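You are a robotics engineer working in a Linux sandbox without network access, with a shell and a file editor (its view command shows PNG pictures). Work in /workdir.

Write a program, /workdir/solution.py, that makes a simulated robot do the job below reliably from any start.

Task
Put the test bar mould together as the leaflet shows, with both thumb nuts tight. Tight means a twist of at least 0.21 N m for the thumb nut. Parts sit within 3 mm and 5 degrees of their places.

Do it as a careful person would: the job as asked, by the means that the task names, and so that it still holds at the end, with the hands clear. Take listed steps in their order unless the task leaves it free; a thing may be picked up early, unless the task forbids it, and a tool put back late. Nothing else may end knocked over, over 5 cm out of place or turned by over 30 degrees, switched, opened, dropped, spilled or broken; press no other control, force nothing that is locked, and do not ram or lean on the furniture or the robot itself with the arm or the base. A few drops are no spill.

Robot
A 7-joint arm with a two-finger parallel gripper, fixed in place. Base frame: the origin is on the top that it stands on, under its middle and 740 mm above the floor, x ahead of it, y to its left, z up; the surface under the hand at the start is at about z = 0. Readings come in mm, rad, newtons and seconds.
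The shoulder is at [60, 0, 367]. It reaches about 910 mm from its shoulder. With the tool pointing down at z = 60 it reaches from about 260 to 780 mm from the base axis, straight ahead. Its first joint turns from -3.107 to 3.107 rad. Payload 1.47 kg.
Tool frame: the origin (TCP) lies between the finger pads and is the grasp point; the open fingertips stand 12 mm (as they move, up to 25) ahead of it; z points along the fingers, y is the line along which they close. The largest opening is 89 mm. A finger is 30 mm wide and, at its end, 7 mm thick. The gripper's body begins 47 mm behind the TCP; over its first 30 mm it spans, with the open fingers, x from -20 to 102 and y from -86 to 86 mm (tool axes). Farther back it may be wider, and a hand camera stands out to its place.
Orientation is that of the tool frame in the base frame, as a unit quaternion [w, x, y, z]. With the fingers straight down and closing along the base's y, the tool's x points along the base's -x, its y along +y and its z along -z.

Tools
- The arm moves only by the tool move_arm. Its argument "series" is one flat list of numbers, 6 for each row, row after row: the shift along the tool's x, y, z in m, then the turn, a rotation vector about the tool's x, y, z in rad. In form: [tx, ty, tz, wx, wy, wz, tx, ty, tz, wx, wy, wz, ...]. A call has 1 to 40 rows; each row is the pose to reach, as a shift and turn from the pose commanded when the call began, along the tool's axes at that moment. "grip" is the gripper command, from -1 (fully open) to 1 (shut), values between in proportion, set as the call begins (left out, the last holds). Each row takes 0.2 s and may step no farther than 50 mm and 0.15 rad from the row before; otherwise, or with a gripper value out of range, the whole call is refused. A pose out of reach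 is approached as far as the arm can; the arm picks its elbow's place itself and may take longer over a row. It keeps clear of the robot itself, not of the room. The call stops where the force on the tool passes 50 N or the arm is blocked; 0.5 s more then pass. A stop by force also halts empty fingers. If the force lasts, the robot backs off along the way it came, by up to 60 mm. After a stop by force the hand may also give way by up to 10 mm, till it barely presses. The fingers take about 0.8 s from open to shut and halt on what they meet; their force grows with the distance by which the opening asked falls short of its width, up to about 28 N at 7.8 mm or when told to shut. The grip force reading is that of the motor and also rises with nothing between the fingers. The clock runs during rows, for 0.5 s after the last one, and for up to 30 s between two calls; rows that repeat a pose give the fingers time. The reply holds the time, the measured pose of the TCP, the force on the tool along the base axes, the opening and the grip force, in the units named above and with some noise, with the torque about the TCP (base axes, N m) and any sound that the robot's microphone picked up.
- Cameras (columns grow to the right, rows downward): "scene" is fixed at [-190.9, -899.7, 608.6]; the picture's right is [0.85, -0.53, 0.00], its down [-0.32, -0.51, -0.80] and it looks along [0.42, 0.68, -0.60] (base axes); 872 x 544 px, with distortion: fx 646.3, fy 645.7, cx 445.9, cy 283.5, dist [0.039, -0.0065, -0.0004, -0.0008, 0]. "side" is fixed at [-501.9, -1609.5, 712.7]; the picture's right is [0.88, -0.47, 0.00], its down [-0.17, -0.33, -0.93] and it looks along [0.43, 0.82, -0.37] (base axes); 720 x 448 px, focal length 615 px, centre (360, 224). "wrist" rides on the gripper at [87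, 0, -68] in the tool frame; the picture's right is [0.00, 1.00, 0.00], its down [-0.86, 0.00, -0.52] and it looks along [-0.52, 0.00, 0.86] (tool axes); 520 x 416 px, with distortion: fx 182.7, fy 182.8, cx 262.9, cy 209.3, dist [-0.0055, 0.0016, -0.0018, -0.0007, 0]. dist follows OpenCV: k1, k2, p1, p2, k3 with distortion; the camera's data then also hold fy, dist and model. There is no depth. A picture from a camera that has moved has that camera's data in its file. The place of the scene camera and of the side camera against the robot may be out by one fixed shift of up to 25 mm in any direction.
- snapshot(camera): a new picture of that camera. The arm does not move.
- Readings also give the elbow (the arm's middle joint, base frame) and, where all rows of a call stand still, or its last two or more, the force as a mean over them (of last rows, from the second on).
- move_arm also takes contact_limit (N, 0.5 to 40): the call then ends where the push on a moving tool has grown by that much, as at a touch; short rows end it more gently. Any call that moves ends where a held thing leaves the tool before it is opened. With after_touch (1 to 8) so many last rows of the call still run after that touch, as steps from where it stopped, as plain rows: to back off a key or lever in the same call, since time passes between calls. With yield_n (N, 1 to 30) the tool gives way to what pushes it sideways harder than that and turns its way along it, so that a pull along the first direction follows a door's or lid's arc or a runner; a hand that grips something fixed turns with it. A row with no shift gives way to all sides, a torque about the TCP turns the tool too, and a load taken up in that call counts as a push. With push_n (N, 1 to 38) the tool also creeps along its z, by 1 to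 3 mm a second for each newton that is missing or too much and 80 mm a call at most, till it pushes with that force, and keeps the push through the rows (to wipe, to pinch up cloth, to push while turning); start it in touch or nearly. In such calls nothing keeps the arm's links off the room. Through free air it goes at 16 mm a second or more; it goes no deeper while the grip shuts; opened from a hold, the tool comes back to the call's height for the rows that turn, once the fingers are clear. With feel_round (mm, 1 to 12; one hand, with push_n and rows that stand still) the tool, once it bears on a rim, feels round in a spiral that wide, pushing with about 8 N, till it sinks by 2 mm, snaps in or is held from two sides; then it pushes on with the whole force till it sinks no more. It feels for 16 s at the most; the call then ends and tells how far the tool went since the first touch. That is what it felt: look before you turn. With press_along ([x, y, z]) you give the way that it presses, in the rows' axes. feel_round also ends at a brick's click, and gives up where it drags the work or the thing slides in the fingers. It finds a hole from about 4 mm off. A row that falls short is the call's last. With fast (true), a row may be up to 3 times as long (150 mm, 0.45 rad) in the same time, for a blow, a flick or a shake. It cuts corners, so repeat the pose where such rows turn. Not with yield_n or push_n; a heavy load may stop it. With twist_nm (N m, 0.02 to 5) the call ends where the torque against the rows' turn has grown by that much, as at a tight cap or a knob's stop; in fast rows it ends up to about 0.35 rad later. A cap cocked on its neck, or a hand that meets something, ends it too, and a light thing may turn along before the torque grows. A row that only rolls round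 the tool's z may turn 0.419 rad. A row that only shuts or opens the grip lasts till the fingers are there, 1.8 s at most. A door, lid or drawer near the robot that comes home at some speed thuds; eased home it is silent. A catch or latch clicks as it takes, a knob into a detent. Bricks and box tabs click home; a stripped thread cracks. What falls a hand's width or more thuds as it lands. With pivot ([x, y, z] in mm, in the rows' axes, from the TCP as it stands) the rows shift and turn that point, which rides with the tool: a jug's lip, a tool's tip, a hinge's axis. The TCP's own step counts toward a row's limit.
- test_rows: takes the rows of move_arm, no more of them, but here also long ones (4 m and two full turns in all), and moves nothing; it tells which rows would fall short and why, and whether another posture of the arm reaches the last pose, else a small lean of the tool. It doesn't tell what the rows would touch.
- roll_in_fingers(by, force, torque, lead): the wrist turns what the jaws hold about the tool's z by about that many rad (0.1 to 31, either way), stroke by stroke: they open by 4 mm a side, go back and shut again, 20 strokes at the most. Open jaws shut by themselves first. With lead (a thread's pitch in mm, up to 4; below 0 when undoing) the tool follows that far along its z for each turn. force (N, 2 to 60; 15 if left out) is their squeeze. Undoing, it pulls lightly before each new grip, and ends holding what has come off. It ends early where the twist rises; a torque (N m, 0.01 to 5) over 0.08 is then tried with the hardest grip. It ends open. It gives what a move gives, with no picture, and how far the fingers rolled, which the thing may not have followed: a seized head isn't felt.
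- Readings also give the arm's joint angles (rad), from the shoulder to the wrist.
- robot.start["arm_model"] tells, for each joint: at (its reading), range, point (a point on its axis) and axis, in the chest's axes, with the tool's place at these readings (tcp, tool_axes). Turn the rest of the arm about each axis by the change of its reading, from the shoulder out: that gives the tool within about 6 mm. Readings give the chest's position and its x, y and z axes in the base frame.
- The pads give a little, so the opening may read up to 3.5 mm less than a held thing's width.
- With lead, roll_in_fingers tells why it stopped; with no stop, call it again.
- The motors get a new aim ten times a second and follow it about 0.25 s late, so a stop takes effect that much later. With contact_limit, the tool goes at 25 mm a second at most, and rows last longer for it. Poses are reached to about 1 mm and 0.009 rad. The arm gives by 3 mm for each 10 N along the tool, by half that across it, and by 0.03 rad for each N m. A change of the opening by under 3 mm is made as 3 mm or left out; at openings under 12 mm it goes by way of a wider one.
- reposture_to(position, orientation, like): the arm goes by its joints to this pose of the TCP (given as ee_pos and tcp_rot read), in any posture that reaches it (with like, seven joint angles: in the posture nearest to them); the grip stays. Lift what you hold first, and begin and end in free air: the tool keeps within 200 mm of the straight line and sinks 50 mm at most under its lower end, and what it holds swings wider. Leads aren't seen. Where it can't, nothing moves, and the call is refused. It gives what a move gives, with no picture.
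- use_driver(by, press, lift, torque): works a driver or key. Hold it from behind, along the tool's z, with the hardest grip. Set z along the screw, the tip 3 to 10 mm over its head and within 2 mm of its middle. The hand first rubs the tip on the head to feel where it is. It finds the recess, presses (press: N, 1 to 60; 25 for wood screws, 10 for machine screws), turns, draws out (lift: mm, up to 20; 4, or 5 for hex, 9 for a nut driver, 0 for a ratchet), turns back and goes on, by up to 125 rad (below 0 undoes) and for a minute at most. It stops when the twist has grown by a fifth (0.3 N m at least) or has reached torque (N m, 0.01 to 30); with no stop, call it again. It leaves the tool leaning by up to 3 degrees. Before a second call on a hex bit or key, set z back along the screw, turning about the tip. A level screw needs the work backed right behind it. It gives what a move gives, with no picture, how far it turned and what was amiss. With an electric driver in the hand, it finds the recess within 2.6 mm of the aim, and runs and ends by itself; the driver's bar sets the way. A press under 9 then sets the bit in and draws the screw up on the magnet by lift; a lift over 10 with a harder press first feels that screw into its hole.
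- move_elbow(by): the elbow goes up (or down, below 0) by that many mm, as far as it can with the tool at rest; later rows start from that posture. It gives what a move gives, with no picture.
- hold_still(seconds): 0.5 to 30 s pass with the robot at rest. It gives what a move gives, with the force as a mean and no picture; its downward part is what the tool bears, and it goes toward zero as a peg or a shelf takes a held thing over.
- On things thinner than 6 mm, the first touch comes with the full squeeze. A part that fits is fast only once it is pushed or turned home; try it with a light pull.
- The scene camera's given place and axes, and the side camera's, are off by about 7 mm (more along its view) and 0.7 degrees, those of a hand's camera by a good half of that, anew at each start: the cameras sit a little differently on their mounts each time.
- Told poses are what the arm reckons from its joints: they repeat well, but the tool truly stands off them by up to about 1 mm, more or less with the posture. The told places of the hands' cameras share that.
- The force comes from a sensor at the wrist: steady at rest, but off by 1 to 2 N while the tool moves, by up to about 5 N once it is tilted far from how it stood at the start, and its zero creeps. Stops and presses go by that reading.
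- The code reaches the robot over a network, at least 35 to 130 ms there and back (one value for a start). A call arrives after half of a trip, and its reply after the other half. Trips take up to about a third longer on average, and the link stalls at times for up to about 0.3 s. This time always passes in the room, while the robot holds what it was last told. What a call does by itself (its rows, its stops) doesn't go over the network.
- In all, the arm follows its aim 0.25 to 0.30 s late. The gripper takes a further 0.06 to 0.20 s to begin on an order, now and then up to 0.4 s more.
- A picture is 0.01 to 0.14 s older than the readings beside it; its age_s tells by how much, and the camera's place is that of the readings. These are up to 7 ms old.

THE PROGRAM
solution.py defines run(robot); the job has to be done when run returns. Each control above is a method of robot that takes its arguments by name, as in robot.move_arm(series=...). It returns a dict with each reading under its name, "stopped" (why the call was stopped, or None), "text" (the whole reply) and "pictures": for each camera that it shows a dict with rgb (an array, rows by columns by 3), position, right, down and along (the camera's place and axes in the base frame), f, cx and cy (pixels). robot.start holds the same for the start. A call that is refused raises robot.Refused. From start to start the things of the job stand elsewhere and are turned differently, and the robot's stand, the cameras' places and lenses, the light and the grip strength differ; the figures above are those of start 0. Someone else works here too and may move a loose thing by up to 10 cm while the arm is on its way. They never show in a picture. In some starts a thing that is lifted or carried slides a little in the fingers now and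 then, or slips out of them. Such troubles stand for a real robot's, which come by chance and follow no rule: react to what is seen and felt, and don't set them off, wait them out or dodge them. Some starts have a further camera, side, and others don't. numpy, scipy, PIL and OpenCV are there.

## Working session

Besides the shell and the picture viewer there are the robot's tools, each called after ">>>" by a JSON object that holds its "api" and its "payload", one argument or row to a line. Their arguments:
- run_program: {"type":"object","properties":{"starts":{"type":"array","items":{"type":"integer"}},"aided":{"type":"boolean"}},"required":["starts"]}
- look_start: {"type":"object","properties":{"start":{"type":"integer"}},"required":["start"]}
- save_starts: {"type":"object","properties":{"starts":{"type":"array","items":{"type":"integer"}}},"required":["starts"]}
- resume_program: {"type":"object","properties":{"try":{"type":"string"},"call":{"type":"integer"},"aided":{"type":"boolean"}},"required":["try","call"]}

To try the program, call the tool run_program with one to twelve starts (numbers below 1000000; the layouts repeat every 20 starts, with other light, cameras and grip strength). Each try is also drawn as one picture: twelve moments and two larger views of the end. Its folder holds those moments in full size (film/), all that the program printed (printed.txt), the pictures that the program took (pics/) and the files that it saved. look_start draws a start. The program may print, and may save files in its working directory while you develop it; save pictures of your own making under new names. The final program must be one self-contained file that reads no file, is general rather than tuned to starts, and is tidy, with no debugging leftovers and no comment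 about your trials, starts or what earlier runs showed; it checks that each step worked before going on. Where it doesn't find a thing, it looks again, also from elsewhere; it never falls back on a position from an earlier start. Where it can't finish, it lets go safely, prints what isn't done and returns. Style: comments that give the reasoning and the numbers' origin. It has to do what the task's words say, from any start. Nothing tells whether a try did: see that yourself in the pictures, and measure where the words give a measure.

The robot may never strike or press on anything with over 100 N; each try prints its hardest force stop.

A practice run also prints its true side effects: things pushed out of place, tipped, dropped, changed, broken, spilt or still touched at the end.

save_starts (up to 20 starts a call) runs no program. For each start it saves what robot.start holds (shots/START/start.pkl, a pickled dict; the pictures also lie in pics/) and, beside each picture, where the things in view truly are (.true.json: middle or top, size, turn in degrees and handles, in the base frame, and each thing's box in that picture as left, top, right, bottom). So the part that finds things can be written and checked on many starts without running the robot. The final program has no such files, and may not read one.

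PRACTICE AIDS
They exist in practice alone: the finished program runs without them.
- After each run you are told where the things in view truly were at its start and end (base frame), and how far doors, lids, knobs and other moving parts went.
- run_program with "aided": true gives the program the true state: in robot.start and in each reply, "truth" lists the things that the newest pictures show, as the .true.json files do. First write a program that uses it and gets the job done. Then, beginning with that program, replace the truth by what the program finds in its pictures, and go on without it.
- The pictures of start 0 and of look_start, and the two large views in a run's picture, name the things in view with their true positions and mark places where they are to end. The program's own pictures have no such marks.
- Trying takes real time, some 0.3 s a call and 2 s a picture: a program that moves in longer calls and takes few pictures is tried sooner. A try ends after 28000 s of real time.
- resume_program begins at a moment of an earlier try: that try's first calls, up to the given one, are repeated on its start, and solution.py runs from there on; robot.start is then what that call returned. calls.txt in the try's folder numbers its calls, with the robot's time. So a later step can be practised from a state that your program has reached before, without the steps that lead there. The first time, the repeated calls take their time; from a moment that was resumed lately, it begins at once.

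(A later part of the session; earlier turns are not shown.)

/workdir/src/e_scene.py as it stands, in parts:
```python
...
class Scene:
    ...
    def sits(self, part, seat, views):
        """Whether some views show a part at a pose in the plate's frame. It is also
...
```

>>> {"api": "run_program", "payload": {
  "starts": [9,12,15,16],
  "aided": true
}}

```text
start 9: the program ran to its end; ended at 1309 s after 751 calls; force stops 0; side effects: none; picture: runs/032_start9/film.png
truly, at the start (base frame, mm): slotted end bar middle [225.0, 16.0, 11.0], turned -78.0 degrees; clamp strap middle [201.0, 165.0, 5.0], turned -92.0 degrees; slotted end bar middle [267.0, 99.0, 11.0], turned -95.0 degrees; clamp strap middle [195.0, 273.0, 5.0], turned -72.0 degrees; divider strip middle [105.0, -347.0, 23.0], turned -101.0 degrees; divider strip middle [137.0, -353.0, 23.0], turned -101.0 degrees; divider strip middle [168.0, -359.0, 23.0], turned -101.0 degrees; divider strip middle [200.0, -365.0, 23.0], turned -101.0 degrees; divider strip middle [231.0, -371.0, 23.0], turned -101.0 degrees; stop block middle [238.0, -547.0, 19.0], turned -109.0 degrees; stop block middle [181.0, -476.0, 19.0], turned -77.0 degrees; stop block middle [352.0, -477.0, 19.0], turned -70.0 degrees; thumb nut middle [167.0, -603.0, 9.0], turned -61.0 degrees; thumb nut middle [298.0, -608.0, 9.0], turned -89.0 degrees; divider holder middle [168.0, -359.0, 10.0], turned -101.0 degrees
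truly, at the end (base frame, mm): slotted end bar middle [240.0, -73.0, 29.0], turned 90.0 degrees; clamp strap middle [201.0, 165.0, 5.0], turned -92.0 degrees; slotted end bar middle [240.0, -228.0, 29.0], turned -90.0 degrees; clamp strap middle [195.0, 273.0, 5.0], turned -72.0 degrees; divider strip middle [214.0, -150.0, 29.0], turned -90.0 degrees; divider strip middle [189.0, -151.0, 29.0], turned -90.0 degrees; divider strip middle [241.0, -158.0, 40.0], turned 90.0 degrees; divider strip middle [350.0, -354.0, 65.0], turned 90.0 degrees; divider strip middle [232.0, -371.0, 23.0], turned -101.0 degrees; stop block middle [238.0, -547.0, 19.0], turned -109.0 degrees; stop block middle [181.0, -476.0, 19.0], turned -77.0 degrees; stop block middle [352.0, -477.0, 19.0], turned -70.0 degrees; thumb nut middle [167.0, -603.0, 9.0], turned -61.0 degrees; thumb nut middle [298.0, -608.0, 9.0], turned -89.0 degrees; mould base plate middle [240.0, -150.0, 33.0], turned -90.0 degrees; divider holder middle [168.0, -359.0, 10.0], turned -101.0 degrees
! unseated end bar
Not done: the dividers, stop blocks, clamp straps, thumb nuts (it went wrong twelve times).

start 12: the program ran to its end; ended at 851 s after 536 calls; force stops 0; side effects: none; picture: runs/032_start12/film.png
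truly, at the start (base frame, mm): slotted end bar middle [307.0, -80.0, 11.0], turned -80.0 degrees; clamp strap middle [228.0, 64.0, 5.0], turned -91.0 degrees; slotted end bar middle [267.0, 12.0, 11.0], turned -89.0 degrees; clamp strap middle [228.0, 156.0, 5.0], turned -113.0 degrees; divider strip middle [281.0, -464.0, 23.0], turned -89.0 degrees; divider strip middle [313.0, -464.0, 23.0], turned -89.0 degrees; divider strip middle [345.0, -463.0, 23.0], turned -89.0 degrees; divider strip middle [377.0, -463.0, 23.0], turned -89.0 degrees; divider strip middle [409.0, -463.0, 23.0], turned -89.0 degrees; stop block middle [74.0, -561.0, 19.0], turned -87.0 degrees; stop block middle [219.0, -478.0, 19.0], turned -116.0 degrees; stop block middle [206.0, -620.0, 19.0], turned -107.0 degrees; thumb nut middle [91.0, -696.0, 9.0], turned -118.0 degrees; thumb nut middle [334.0, -681.0, 9.0], turned -104.0 degrees; mould base plate middle [240.0, -250.0, 33.0], turned -90.0 degrees
truly, at the end (base frame, mm): slotted end bar middle [241.0, -173.0, 29.0], turned 90.0 degrees; clamp strap middle [228.0, 64.0, 5.0], turned -91.0 degrees; slotted end bar middle [240.0, -327.0, 29.0], turned -90.0 degrees; clamp strap middle [228.0, 156.0, 5.0], turned -113.0 degrees; divider strip middle [281.0, -464.0, 23.0], turned -89.0 degrees; divider strip middle [313.0, -464.0, 23.0], turned -89.0 degrees; divider strip middle [345.0, -463.0, 23.0], turned -89.0 degrees; divider strip middle [377.0, -463.0, 23.0], turned -89.0 degrees; divider strip middle [409.0, -463.0, 23.0], turned -89.0 degrees; stop block middle [74.0, -561.0, 19.0], turned -87.0 degrees; stop block middle [219.0, -478.0, 19.0], turned -116.0 degrees; stop block middle [206.0, -620.0, 19.0], turned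 -107.0 degrees; thumb nut middle [91.0, -696.0, 9.0], turned -118.0 degrees; thumb nut middle [334.0, -681.0, 9.0], turned -104.0 degrees; divider holder middle [345.0, -463.0, 10.0], turned -89.0 degrees; mould base plate middle [240.0, -250.0, 33.0], turned -90.0 degrees
Not done: the dividers, stop blocks, clamp straps, thumb nuts (it went wrong twelve times).

start 15: the program ran to its end; ended at 928 s after 520 calls; force stops 1, the hardest at 50 N; side effects: none; picture: runs/032_start15/film.png
truly, at the start (base frame, mm): slotted end bar middle [289.0, 28.0, 11.0], turned -86.0 degrees; clamp strap middle [211.0, 178.0, 5.0], turned -94.0 degrees; slotted end bar middle [263.0, 99.0, 11.0], turned -78.0 degrees; clamp strap middle [177.0, 266.0, 5.0], turned -105.0 degrees; divider strip middle [301.0, -404.0, 23.0], turned -58.0 degrees; divider strip middle [328.0, -387.0, 23.0], turned -58.0 degrees; divider strip middle [355.0, -370.0, 23.0], turned -58.0 degrees; divider strip middle [382.0, -352.0, 23.0], turned -58.0 degrees; divider strip middle [409.0, -335.0, 23.0], turned -58.0 degrees; stop block middle [158.0, -504.0, 19.0], turned -115.0 degrees; stop block middle [231.0, -529.0, 19.0], turned -95.0 degrees; stop block middle [202.0, -470.0, 19.0], turned -110.0 degrees; thumb nut middle [189.0, -566.0, 9.0], turned -103.0 degrees; thumb nut middle [297.0, -606.0, 9.0], turned -53.0 degrees; divider holder middle [355.0, -370.0, 10.0], turned -58.0 degrees
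truly, at the end (base frame, mm): slotted end bar middle [241.0, -73.0, 29.0], turned 90.0 degrees; clamp strap middle [211.0, 178.0, 5.0], turned -94.0 degrees; slotted end bar middle [241.0, -227.0, 29.0], turned -90.0 degrees; clamp strap middle [177.0, 266.0, 5.0], turned -105.0 degrees; divider strip middle [354.0, -379.0, 19.0], turned 3.0 degrees; divider strip middle [188.0, -149.0, 29.0], turned -90.0 degrees; divider strip middle [214.0, -151.0, 29.0], turned -90.0 degrees; divider strip middle [240.0, -150.0, 29.0], turned -90.0 degrees; divider strip middle [409.0, -335.0, 23.0], turned -58.0 degrees; stop block middle [158.0, -504.0, 19.0], turned -115.0 degrees; stop block middle [231.0, -529.0, 19.0], turned -95.0 degrees; stop block middle [202.0, -470.0, 19.0], turned -110.0 degrees; thumb nut middle [189.0, -566.0, 9.0], turned -103.0 degrees; thumb nut middle [297.0, -606.0, 9.0], turned -53.0 degrees; leaflet middle [589.0, -107.0, 133.0], turned -90.0 degrees; mould base plate middle [240.0, -150.0, 33.0], turned -90.0 degrees
! slip? move_arm 616.8 [ 238. -419.   30.] [ 237. -420.   33.] 0.0 []
Not done: the dividers, stop blocks, clamp straps, thumb nuts (it went wrong twelve times).

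start 16: the program ran to its end; ended at 2391 s after 1313 calls; force stops 1, the hardest at 55 N; side effects: none; picture: runs/032_start16/film.png
truly, at the start (base frame, mm): slotted end bar middle [186.0, 210.0, 11.0], turned -100.0 degrees; clamp strap middle [244.0, 368.0, 5.0], turned -84.0 degrees; slotted end bar middle [173.0, 302.0, 11.0], turned -87.0 degrees; clamp strap middle [125.0, 461.0, 5.0], turned -80.0 degrees; divider strip middle [208.0, -174.0, 23.0], turned -80.0 degrees; divider strip middle [239.0, -168.0, 23.0], turned -80.0 degrees; divider strip middle [271.0, -163.0, 23.0], turned -80.0 degrees; divider strip middle [302.0, -157.0, 23.0], turned -80.0 degrees; divider strip middle [334.0, -151.0, 23.0], turned -80.0 degrees; stop block middle [75.0, -310.0, 19.0], turned -69.0 degrees; stop block middle [302.0, -260.0, 19.0], turned -110.0 degrees; stop block middle [196.0, -326.0, 19.0], turned -114.0 degrees; thumb nut middle [139.0, -250.0, 9.0], turned -84.0 degrees; thumb nut middle [143.0, -376.0, 9.0], turned -71.0 degrees; leaflet middle [571.0, -70.0, 133.0], turned -98.0 degrees; mould base plate middle [240.0, 50.0, 33.0], turned -90.0 degrees
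truly, at the end (base frame, mm): slotted end bar middle [245.0, 128.0, 29.0], turned 89.0 degrees; clamp strap middle [244.0, 368.0, 5.0], turned -84.0 degrees; slotted end bar middle [243.0, -26.0, 29.0], turned -91.0 degrees; clamp strap middle [125.0, 461.0, 5.0], turned -80.0 degrees; divider strip middle [245.0, 52.0, 29.0], turned 89.0 degrees; divider strip middle [270.0, 50.0, 29.0], turned -91.0 degrees; divider strip middle [218.0, 52.0, 29.0], turned 89.0 degrees; divider strip middle [378.0, 275.0, 65.0], turned 0.0 degrees; divider strip middle [192.0, 53.0, 29.0], turned 89.0 degrees; stop block middle [75.0, -310.0, 19.0], turned -69.0 degrees; stop block middle [302.0, -260.0, 19.0], turned -110.0 degrees; stop block middle [196.0, -326.0, 19.0], turned -114.0 degrees; thumb nut middle [139.0, -250.0, 9.0], turned -84.0 degrees; thumb nut middle [143.0, -376.0, 9.0], turned -71.0 degrees; mould base plate middle [245.0, 51.0, 33.0], turned -91.0 degrees; divider holder middle [270.0, -163.0, 10.0], turned -80.0 degrees
Not done: the dividers, stop blocks, clamp straps, thumb nuts (it went wrong twelve times).
```

```bash
cd /workdir; cat > lg.sh <<'P'
#!/bin/bash
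# condensed log: lg.sh RUN [from-time]
awk -v T=${2:-0} '/^== /{t=substr($NF~/^@/?$NF:$(NF-1),2)+0; if(t>=T) on=1} on' runs/$1/log.txt | grep -v "^OFF\|^trip\|^plate\|^hand\|^REF\|^grip 2[67]\|^sits.* \(0.[789].\|1.00\)$" | sed 's/Trying again/TA/; s/0\.000/0/g; s/-0\.00 /0 /g; s/0\.00 /0 /g' | cut -c1-${W:-190}
P
chmod +x lg.sh; ./lg.sh 032_start9 | head -120
```

```text
== end bar @51.7 
plan 0.7 end bar (266.2,99.7,-0.0|-5.3) [1.75 0 -30.38|0 -0.150 0] (77.0,0.0,18.0|90.0) 0
confirm 0.95 151 [0.19 -1.17 0.00|0 0 0.003] 4
confirm 0.99 144 [0.07 0.41 1.34|-0.002 0.004 -0.002] 4
grip 33.9 [-0.3  0.   0.5] [-0.70 0.08 1.41|0.001 0.001 0.002]
inject end bar [0 0] [298.  11.  85.] in plate [-161.   59.]
TA: the part has left the fingers
== setback @88.5 
! dropped end bar [298.  11.  84.]
recognise end bar [298.  11.] 3 [('159', 'end bar', '[295.33 -22.94 0.46|-0 0 0.072]')]
plan 5.0 end bar (295.3,-22.9,0.0|4.1) [40 0 -28.42|-0 -0 -3.142] (77.0,0.0,18.0|90.0) 0
confirm 0.92 151 [-0.19 1.24 0.00|0 -0 0.002] 2
confirm 0.96 132 [0.61 -0.11 1.15|-0.001 0 0] 2
grip 33.9 [ 0.6 -0.3  0.4] [0.20 -0.13 1.26|0.002 0.006 0.004]
down 1.2 in short 1.2 [ 0.1  0.1 -2.3] [0.67 0.50 1.09|0.003 -0.002 -0.001] True
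== end bar @148.4 
plan 4.6 end bar (224.9,16.8,-0.0|12.2) [6.25 0 -30.38|0 0.150 0] (-77.0,0.0,18.0|-90.0) 0
confirm 1.00 143 [-0.24 -0.58 0.00|-0 0 0.002] 2
confirm 0.97 150 [0.60 -0.47 1.41|-0.001 0.003 -0.001] 2
grip 33.9 [0.2 0.6 2.8] [-0.18 -0.35 1.23|-0.001 -0 -0.002]
inject end bar [0 0] [253. -24.  98.] in plate [-126.   13.]
TA: the part has left the fingers
== setback @171.2 
! dropped end bar [252. -24.  98.]
recognise end bar [252. -24.] 3 [('181', 'end bar', '[268.05 40.03 0.43|0 -0 3.120]')]
plan 1.2 end bar (268.1,40.0,0.0|178.8) [-3.52 0 -31.76|-0.469 -0 -3.106] (-77.0,0.0,18.0|-90.0) 0
confirm 0.95 151 [-0.32 0.27 0.00|0 -0 -0] 2
confirm 0.93 139 [-0.13 -0.09 0.97|-0.001 -0.004 0] 2
grip 33.9 [ 0.3 -0.2  0.3] [0.77 -0.28 1.02|-0.003 0.008 0.002]
down 21.8 in short 0.4 [ 1.9 -0.1  2.5] [-1.00 -0.08 0.44|0.001 -0.002 -0.003] False
== inspect @238.4 
! unseated end bar
== end bar @250.3 
plan 1.4 end bar (239.0,-73.3,18.8|179.8) [-3.52 0 -31.76|-0.469 -0 -3.106] (-77.0,0.0,18.0|-90.0) 0
confirm 0.99 129 [-0.07 0.12 0.00|-0 -0 0] 1
confirm 0.90 110 [-0.65 -0.12 0.41|-0.002 0 0.001] 1
grip 33.9 [2.7 0.7 0.1] [0.13 0.28 0.65|0.001 0.004 -0]
down 46.4 feel -2.4 None in short -2.4 [ 2.1 -1.5  1.2] [-1.65 -1.13 -2.40|-0.001 -0.001 -0.017] False
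== inspect @298.9 
== divider @306.7 
plan 0.8 divider (136.0,-353.0,11.5|-100.9) [3.24 0 -38.00|0 -0.300 0] (0.0,-52.0,18.0|0.0) 0
confirm 1.00 76 [-0.67 -0.10 0.00|-0 0 -0.001] 6
confirm 0.93 76 [-0.72 0.15 -0.36|0 0.002 0.001] 6
grip 5.9 [0.  0.1 0.5] [0.82 -0.08 -0.91|0.001 -0.004 0.002]
end 1 along -0.4 True level False in short -1.2 [-0.5  0.2  2.2] [-1.73 0.45 -1.16|0.002 0.007 -0.001] False
== divider @340.7 1
plan 2.1 divider (104.5,-346.9,11.5|-100.9) [-5.18 0 -36.64|0 -0.150 0] (0.0,-26.0,18.0|0.0) 0
confirm 0.99 78 [-0.70 0.03 -0.00|-0 0 0.001] 5
confirm 0.95 76 [-0.52 0.02 -0.70|-0 0.001 -0] 5
grip 5.9 [0.1 0.3 0.4] [0.48 -0.51 -1.28|0.001 0.001 0.003]
inject divider [0 0] [ 231. -167.   85.] in plate [17. -8.]
TA: the part has left the fingers
== setback @362.5 
! dropped divider [ 231. -167.   85.]
recognise divider [ 231. -167.] 3 [('78', 'divider', '[231.76 -162.43 29.89|-0.180 0.126 1.569]'), ('50', 'divider on i', '[226.44 -159.85 41.80|-0.484 -0.180 1.582]')]
plan 3.0 divider (231.8,-162.4,29.9|-90.0) [-0.05 0 -43.00|0 -0.300 0] (0.0,-26.0,18.0|0.0) 0
confirm 0.95 78 [-0.26 0.18 0.00|-0 0 -0.003] 1
confirm 0.97 76 [-0.11 0.22 0.14|-0 0.003 -0.001] 1
grip 5.9 [0.  0.2 0.2] [0.53 0.07 -0.30|0 -0.002 -0.002]
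end 1 along 0.2 True level False in short -1.0 [-0.4  0.1  1.5] [-1.01 0.58 -1.01|0.001 0 0.002] False
== divider @413.7 
plan 2.3 divider (167.6,-358.9,11.5|-100.8) [-5.98 0 -41.64|0 -0.150 0] (0.0,0.0,18.0|0.0) 0
confirm 1.00 76 [-0.55 0.03 0.00|-0 0 -0.002] 4
confirm 1.00 77 [-0.03 -0.01 0.50|-0.001 0.003 0] 4
grip 5.9 [-0.1  0.4  0.4] [0.46 0.13 0.87|-0.002 -0.001 -0.004]
inject divider [ 0.   -0.65] [ 235. -167.   92.] in plate [17. -4.]
TA: the part has left the fingers
== setback @437.1 
! dropped divider [ 258. -165.   85.]
recognise divider [ 258. -165.] 3 [('59', 'divider on i', '[244.11 -163.24 30.39|-0.155 0.161 1.827]'), ('32', 'divider', '[252.79 -162.78 25.60|-0.969 -0.944 1.698]')]
plan 3.7 divider on its side (244.1,-163.2,30.4|105.2) [-28.33 0 -28.74|0 0.850 0] (-350.0,157.4,65.0|-166.1) 0
confirm 0.97 76 [-0.76 -0.49 0.00|0 -0 0.003] 1
confirm 0.98 76 [-0.23 -0.31 0.29|0 -0.001 0.001] 1
grip 21.6 [-0.2  0.3  0.6] [0.39 -0.62 0.20|0.001 0 0.002]
recognise divider [400. 200.] 3 [('100', 'divider on i', '[326.93 200.02 -0.58|0 0 -0.016]'), ('92', 'divider', '[326.75 188.06 3.03|-1.488 0.010 -0.013]')]
plan 1.7 divider on its side (326.9,200.0,0.0|179.1) [-11.25 0 -27.11|0 1.000 0] (-350.0,157.4,65.0|-166.1) 0
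confirm 1.00 76 [-1.38 -0.07 -0.00|-0 0 0.003] 3
stopped in row 5: the arm was blocked (forearm on something outside); the commanded pose is now the measured one
TA: the fingers did not get to the divider on its side
== setback @538.5 
recognise divider [328. 200.] 3 [('125', 'divider on i', '[327.11 199.68 -0.49|0 0 3.125]')]
plan 2.3 divider on its side (327.1,199.7,0.0|179.1) [-31.25 0 -27.11|0 1.000 0] (-350.0,157.4,65.0|-166.1) 0
confirm 1.00 76 [-1.06 -0.49 -0.00|0 -0 0.001] 3
confirm 0.92 76 [-1.08 -0.30 -3.74|0 -0 0] 3
grip 21.6 [0.1 0.  0.4] [3.75 -1.07 -1.16|0.001 0.001 -0.003]
recognise divider [400. 200.] 3 [('57', 'divider on e', '[401.36 199.26 -0.43|-0 0 1.516]')]
plan 0.7 divider on end (401.4,199.3,0.0|-93.1) [-19.37 0 -75.95|0 1.000 0] (-303.9,114.5,11.0|-166.1) 0
confirm 0.76 47 [-0.30 -0.72 -0.00|-0 -0 0.007] 1
confirm 0.61 79 [0.94 -1.15 -2.64|-0.007 -0.001 0.008] 1
grip 5.9 [0.2 0.3 0. ] [1.16 -1.19 -2.24|-0.006 0.001 0.010]
recognise divider [400. 200.] 3 [('120', 'divider', '[402.14 202.20 -0.40|-0 0 0.780]'), ('11', 'divider on i', '[405.03 198.41 -1.55|0 0 0.783]')]
plan 2.3 divider (402.1,202.2,0.0|44.7) [-5.98 0 -41.64|0 -0.150 0] (0.0,0.0,18.0|0.0) 0
confirm 0.95 77 [-0.01 -0.09 0.00|-0 0 0.001] 1
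confirm 0.92 76 [-0.02 -0.11 0.02|0 0.001 0] 1
grip 5.9 [0.2 0.3 0.2] [0.10 0.50 -0.02|-0.001 0.005 -0.001]
end 1 along -0.3 True level True in short 13.1 [-0.2  0.4 -0.2] [1.05 1.05 13.15|0.002 0.004 -0.002] True
end 1 along 3.3 False level False in short 2.9 [0.2 0.7 0.8] [3.75 0.61 3.00|0.003 -0.017 -0.001] True
== divider @751.6 
plan 2.1 divider (199.0,-365.0,11.5|-100.9) [1.02 0 -41.64|0 -0.150 0] (0.0,26.0,18.0|0.0) 0
confirm 1.00 77 [-0.53 0 -0.00|0 -0 -0.001] 5
confirm 0.99 77 [-0.19 -0.13 0.01|0 0.002 -0] 5
grip 5.9 [0.  0.7 0. ] [-0.44 -0.27 0.37|-0.003 0.005 -0]
inject divider [0.   0.52] [ 248. -333.   92.] in plate [183.   9.]
TA: the part has left the fingers
== setback @771.2 
! dropped divider [ 228. -330.   85.]
recognise divider [ 228. -330.] 3 [('72', 'divider on i', '[286.13 -341.71 -0.59|0 -0 1.924]'), ('16', 'divider', '[213.43 -367.31 18.65|-0.556 0.649 -1.699]')]
plan 2.8 divider on its side (286.1,-341.7,0.0|110.2) [-18.33 0 -28.74|0 0.850 0] (197.1,111.1,65.0|-166.1) 0
confirm 0.99 76 [-1.04 0.33 -0.00|0 -0 0.002] 4
confirm 1.00 73 [0.14 -0.37 -0.02|0 -0 -0.001] 4
grip 21.6 [0.1 0.5 0.4] [0.39 0.80 0.45|-0.001 -0 0.002]
recognise divider [ 350. -350.] 3 [('103', 'divider on i', '[350.70 -389.82 -0.31|-0 0 1.574]'), ('55', 'divider', '[237.81 -372.04 15.04|0.211 -0.206 -1.770]')]
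plan 2.7 divider on its side (350.7,-389.8,0.0|-89.8) [-11.25 0 -27.11|0 1.000 0] (197.1,111.1,65.0|-166.1) 0
confirm 1.00 76 [-0.89 -0.19 -0.00|0 -0 0.001] 5
confirm 1.00 64 [2.00 0.18 -3.39|0 0 0.001] 5
grip 21.6 [ 0.1  0.4 -0.1] [1.63 -0.56 -3.48|-0.005 0.004 -0.001]
recognise divider [ 350. -350.] 3 [('27', 'divider on i', '[256.45 -259.44 42.70|-0.162 0.075 0.051]'), ('25', 'divider', '[256.46 -259.73 2.77|0 -0 -0.001]')]
plan 6.1 divider on its side (256.5,-259.4,42.7|-177.4) [-11.65 0 -28.11|0 1.000 0] (197.1,111.1,65.0|-166.1) 0
confirm 0.19 76 [0.64 -0.73 -0.00|0 0 0.024] 2
lost divider on its side (256.5,-259.4,42.7|-177.4) 0.19 76
```

```bash
cd /workdir && ls && wc -l src/*.py && cat build.sh && cat dev_drop.py && cat dev_run.py && cat lg.sh
```

```text
__pycache__
ba0.npy
ba0.py
ba1.py
ba2.py
bak
base1.py
build.sh
cam.py
core.py
dev_drop.py
dev_run.py
dev_survey.py
dev_x.py
ed.py
fake.py
kin.py
lg.sh
lib0.py
mont.py
o1.txt
o2.txt
pics
pidx.py
runs
shots
solution.py
src
start0
t1.pkl
t1.py
t10.py
t11.py
t12.py
t13.py
t14.py
t15.py
t16.py
t17.py
t18.py
t19.py
t2.py
t20.py
t21.py
t22.py
t23.py
t24.py
t25.py
t26.py
t27.py
t3.py
t4.py
t5.py
t6.py
t7.py
t8.py
t9.py
tab.py
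v
   168 src/a_geom.py
   397 src/b_robot.py
   203 src/c_parts.py
   314 src/d_see.py
   355 src/e_scene.py
   188 src/f_plan.py
   420 src/g_job.py
  2045 total
#!/bin/bash
# usage: build.sh [-r TRY TIME] [extra dev files]   development build
R=""; if [ "$1" == "-r" ]; then R=$2; T=$3; shift 3; fi
cat src/[a-y]_*.py dev_run.py > solution.py
if [ -n "$R" ]; then python3 - "$R" "$T" >> solution.py <<'P'
import sys,base64,pickle,glob,numpy as np
r=glob.glob('runs/%s*'%sys.argv[1])[0]
print('STATE = %r'%base64.b64encode(open('%s/state_%s.pkl'%(r,sys.argv[2]),'rb').read()))
print('RANGE = %r'%np.array(pickle.load(open('shots/0/start.pkl','rb'))['arm_model']['range']).tolist())
print(r,[l.strip() for l in open(r+'/calls.txt') if abs(float(l.split()[1])-float(sys.argv[2]))<0.11],file=sys.stderr)
P
fi
[ $# -gt 0 ] && cat "$@" >> solution.py; python3 -m py_compile solution.py && wc -l solution.py

import zlib
INJ = dict(k=None, rg=None, seen=set())
P_DROP, P_TILT, SEED = 0.45, 0.5, 0
_take, _go = _Job.take, Arm.go
def take(self, plan):
    rg = INJ['rg'] = INJ['rg'] or np.random.default_rng(SEED + zlib.crc32(np.array(self.robot.start['ee_pos']).tobytes()))
    n = len(self.scene.placed); INJ['k'] = None; INJ['job'] = self
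    if n not in INJ['seen'] and rg.random() < P_DROP:
        INJ['k'] = rg.uniform(0, 1) * distance(plan.start, self.scene.plate.at @ plan.goal); INJ['to'] = self.scene.plate.at @ plan.goal
    INJ['seen'].add(n); _take(self, plan)
def go(self, goal, posture):
    _go(self, goal, posture)
    if self.width and INJ['k'] is not None and np.linalg.norm((self.aim @ inverse(INJ['job'].hold) - INJ['to'])[:2, 3]) < max(INJ['k'], 60):
        INJ['k'] = None; rg = INJ['rg']; back = self.aim; kind = INJ['job'].held.shape; t = (0, 0)
        if rg.random() < P_TILT:
            t = (rg.uniform(0, 0.9) * (kind.length < 50), rg.choice([-1, 1]) * rg.uniform(0.25, 0.8))
            aim = at_height(back @ tilted(*t), self.carried(), 88)
            if clearance(aim @ self.carried(), joined(stand_boxes(aim), INJ['job'].scene.obstacles())) > 10 and self.can_move(aim, back): self.move(aim)
            else: t = (0, 0)
        print('inject', kind.name, np.round(t, 2), (self.aim @ inverse(INJ['job'].hold))[:3, 3].round(), 'in plate', (inverse(INJ['job'].scene.plate.at) @ self.aim @ inverse(INJ['job'].hold))[:2, 3].round())
        self.grip(self.width + 14); self.move(back); self.grip(0)
_Job.take, Arm.go = take, go

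import pickle, base64, re
STATE = None; TAG = ''
import builtins, io
def print(*a, **k):
    f = io.StringIO(); builtins.print(*a, **k, file=f); t = f.getvalue()
    open('log.txt', 'a').write(t)
    if t.startswith(('Not', 'Done', '! slip', '! uns')): builtins.print(t[:150].rstrip())
class Counted:
    refs = 0
    def __init__(s, r): s.r, s.start, s.Refused, s.time, s.truth = r, r.start, r.Refused, r.start['time_s'], {}; s.last = r.start
    def __getattr__(s, n):
        def f(**k):
            try: out = getattr(s.r, n)(**k)
            except s.Refused as e:
                s.refs += 1; s.refs < 8 and print('REF', *([np.round(k['position']), np.round(k['like'], 1), np.round(s.last['joint angles'], 1)] if 'like' in k else [n, str(e)[:200]])); raise
            if 'left the tool' in str(out.get('stopped')) or n != 'test_rows' and re.search('thud|click|crack|sound|heard', out.get('text', '')): print('! slip?', n, out['time_s'], np.round(s.last['ee_pos']), np.round(out['ee_pos']), out['finger_gap'], re.findall('.{0,20}(?:thud|click|crack|sound|heard).{0,30}', out['text']))
            if n == 'reposture_to' and (out['stopped'] or np.abs(np.array(out['joint angles']) - k['like']).max() > 0.25): print('OFF', np.round(s.last['joint angles'], 2), 'like', np.round(k['like'], 2), 'got', np.round(out['joint angles'], 2), np.round(k['position']), np.round(out['ee_pos']))
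            s.time = out.get('time_s', s.time); s.last = out if 'joint angles' in out else s.last
            return out
        return f
SH = {s.name: s for s in (PLATE, HOLDER, LEAFLET, *[x for v in STANCES.values() for x in v + [v[1].onto]])}
def dump(job, tag=''):
    sc = job.scene; d = lambda p: p and (p.shape.name, p.at)
    pickle.dump(dict(m=sc.mount, t=sc.told_mount, one=[d(p) for p in (sc.plate, sc.leaflet, sc.holder, job.held)], loose=[d(p) for p in sc.loose],
                     placed=[(k.name, a) for k, a in sc.placed], aim=job.arm.aim, lost=[d(p) for p in sc.lost], opening=job.arm.opening, attempts=job.attempts, hold=job.hold, tag=tag, table=job.arm.table, plan=job.plan and tuple(job.plan)[1:]), open('state_%.1f.pkl' % job.robot.time, 'wb'))
    print('== %s @%.1f' % (tag, job.robot.time), job.robot.refs or ''); job.robot.refs = 0
def restore(job):
    s = pickle.loads(base64.b64decode(STATE)); sc = job.scene; u = lambda p: p and Part(SH[p[0]], p[1])
    sc.mount, sc.told_mount, job.arm.aim, job.hold = s['m'], s['t'], s['aim'], s['hold']
    sc.plate, sc.leaflet, sc.holder, job.held = map(u, s['one']); sc.loose = [u(p) for p in s['loose']]; [sc.place(SH[k], a) for k, a in s['placed']]
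    global TAG; TAG = s.get('tag', ''); job.note_hold(job.held, job.hold); job.plan = s.get('plan') and Plan(job.held, *s['plan'])
    job.grasp = job.hold; sc.survey = lambda: None; sc.lost = [u(p) for p in s.get('lost', [])]; job.attempts = s.get('attempts', 0)
    sc.outline_table()
    if s.get('table') is not None: job.arm.table = s['table']
    if TAG == 'setback': job.recover()
_Job = Job
def Job(robot):
    if STATE: robot.start.setdefault('arm_model', {'range': RANGE})
    job = _Job(Counted(robot))
    if STATE: restore(job)
    return job
#!/bin/bash
# condensed log: lg.sh RUN [from-time]
awk -v T=${2:-0} '/^== /{t=substr($NF~/^@/?$NF:$(NF-1),2)+0; if(t>=T) on=1} on' runs/$1/log.txt | grep -v "^OFF\|^trip\|^plate\|^hand\|^REF\|^grip 2[67]\|^sits.* \(0.[789].\|1.00\)$" | sed 's/Trying again/TA/; s/0\.000/0/g; s/-0\.00 /0 /g; s/0\.00 /0 /g' | cut -c1-${W:-190}
```

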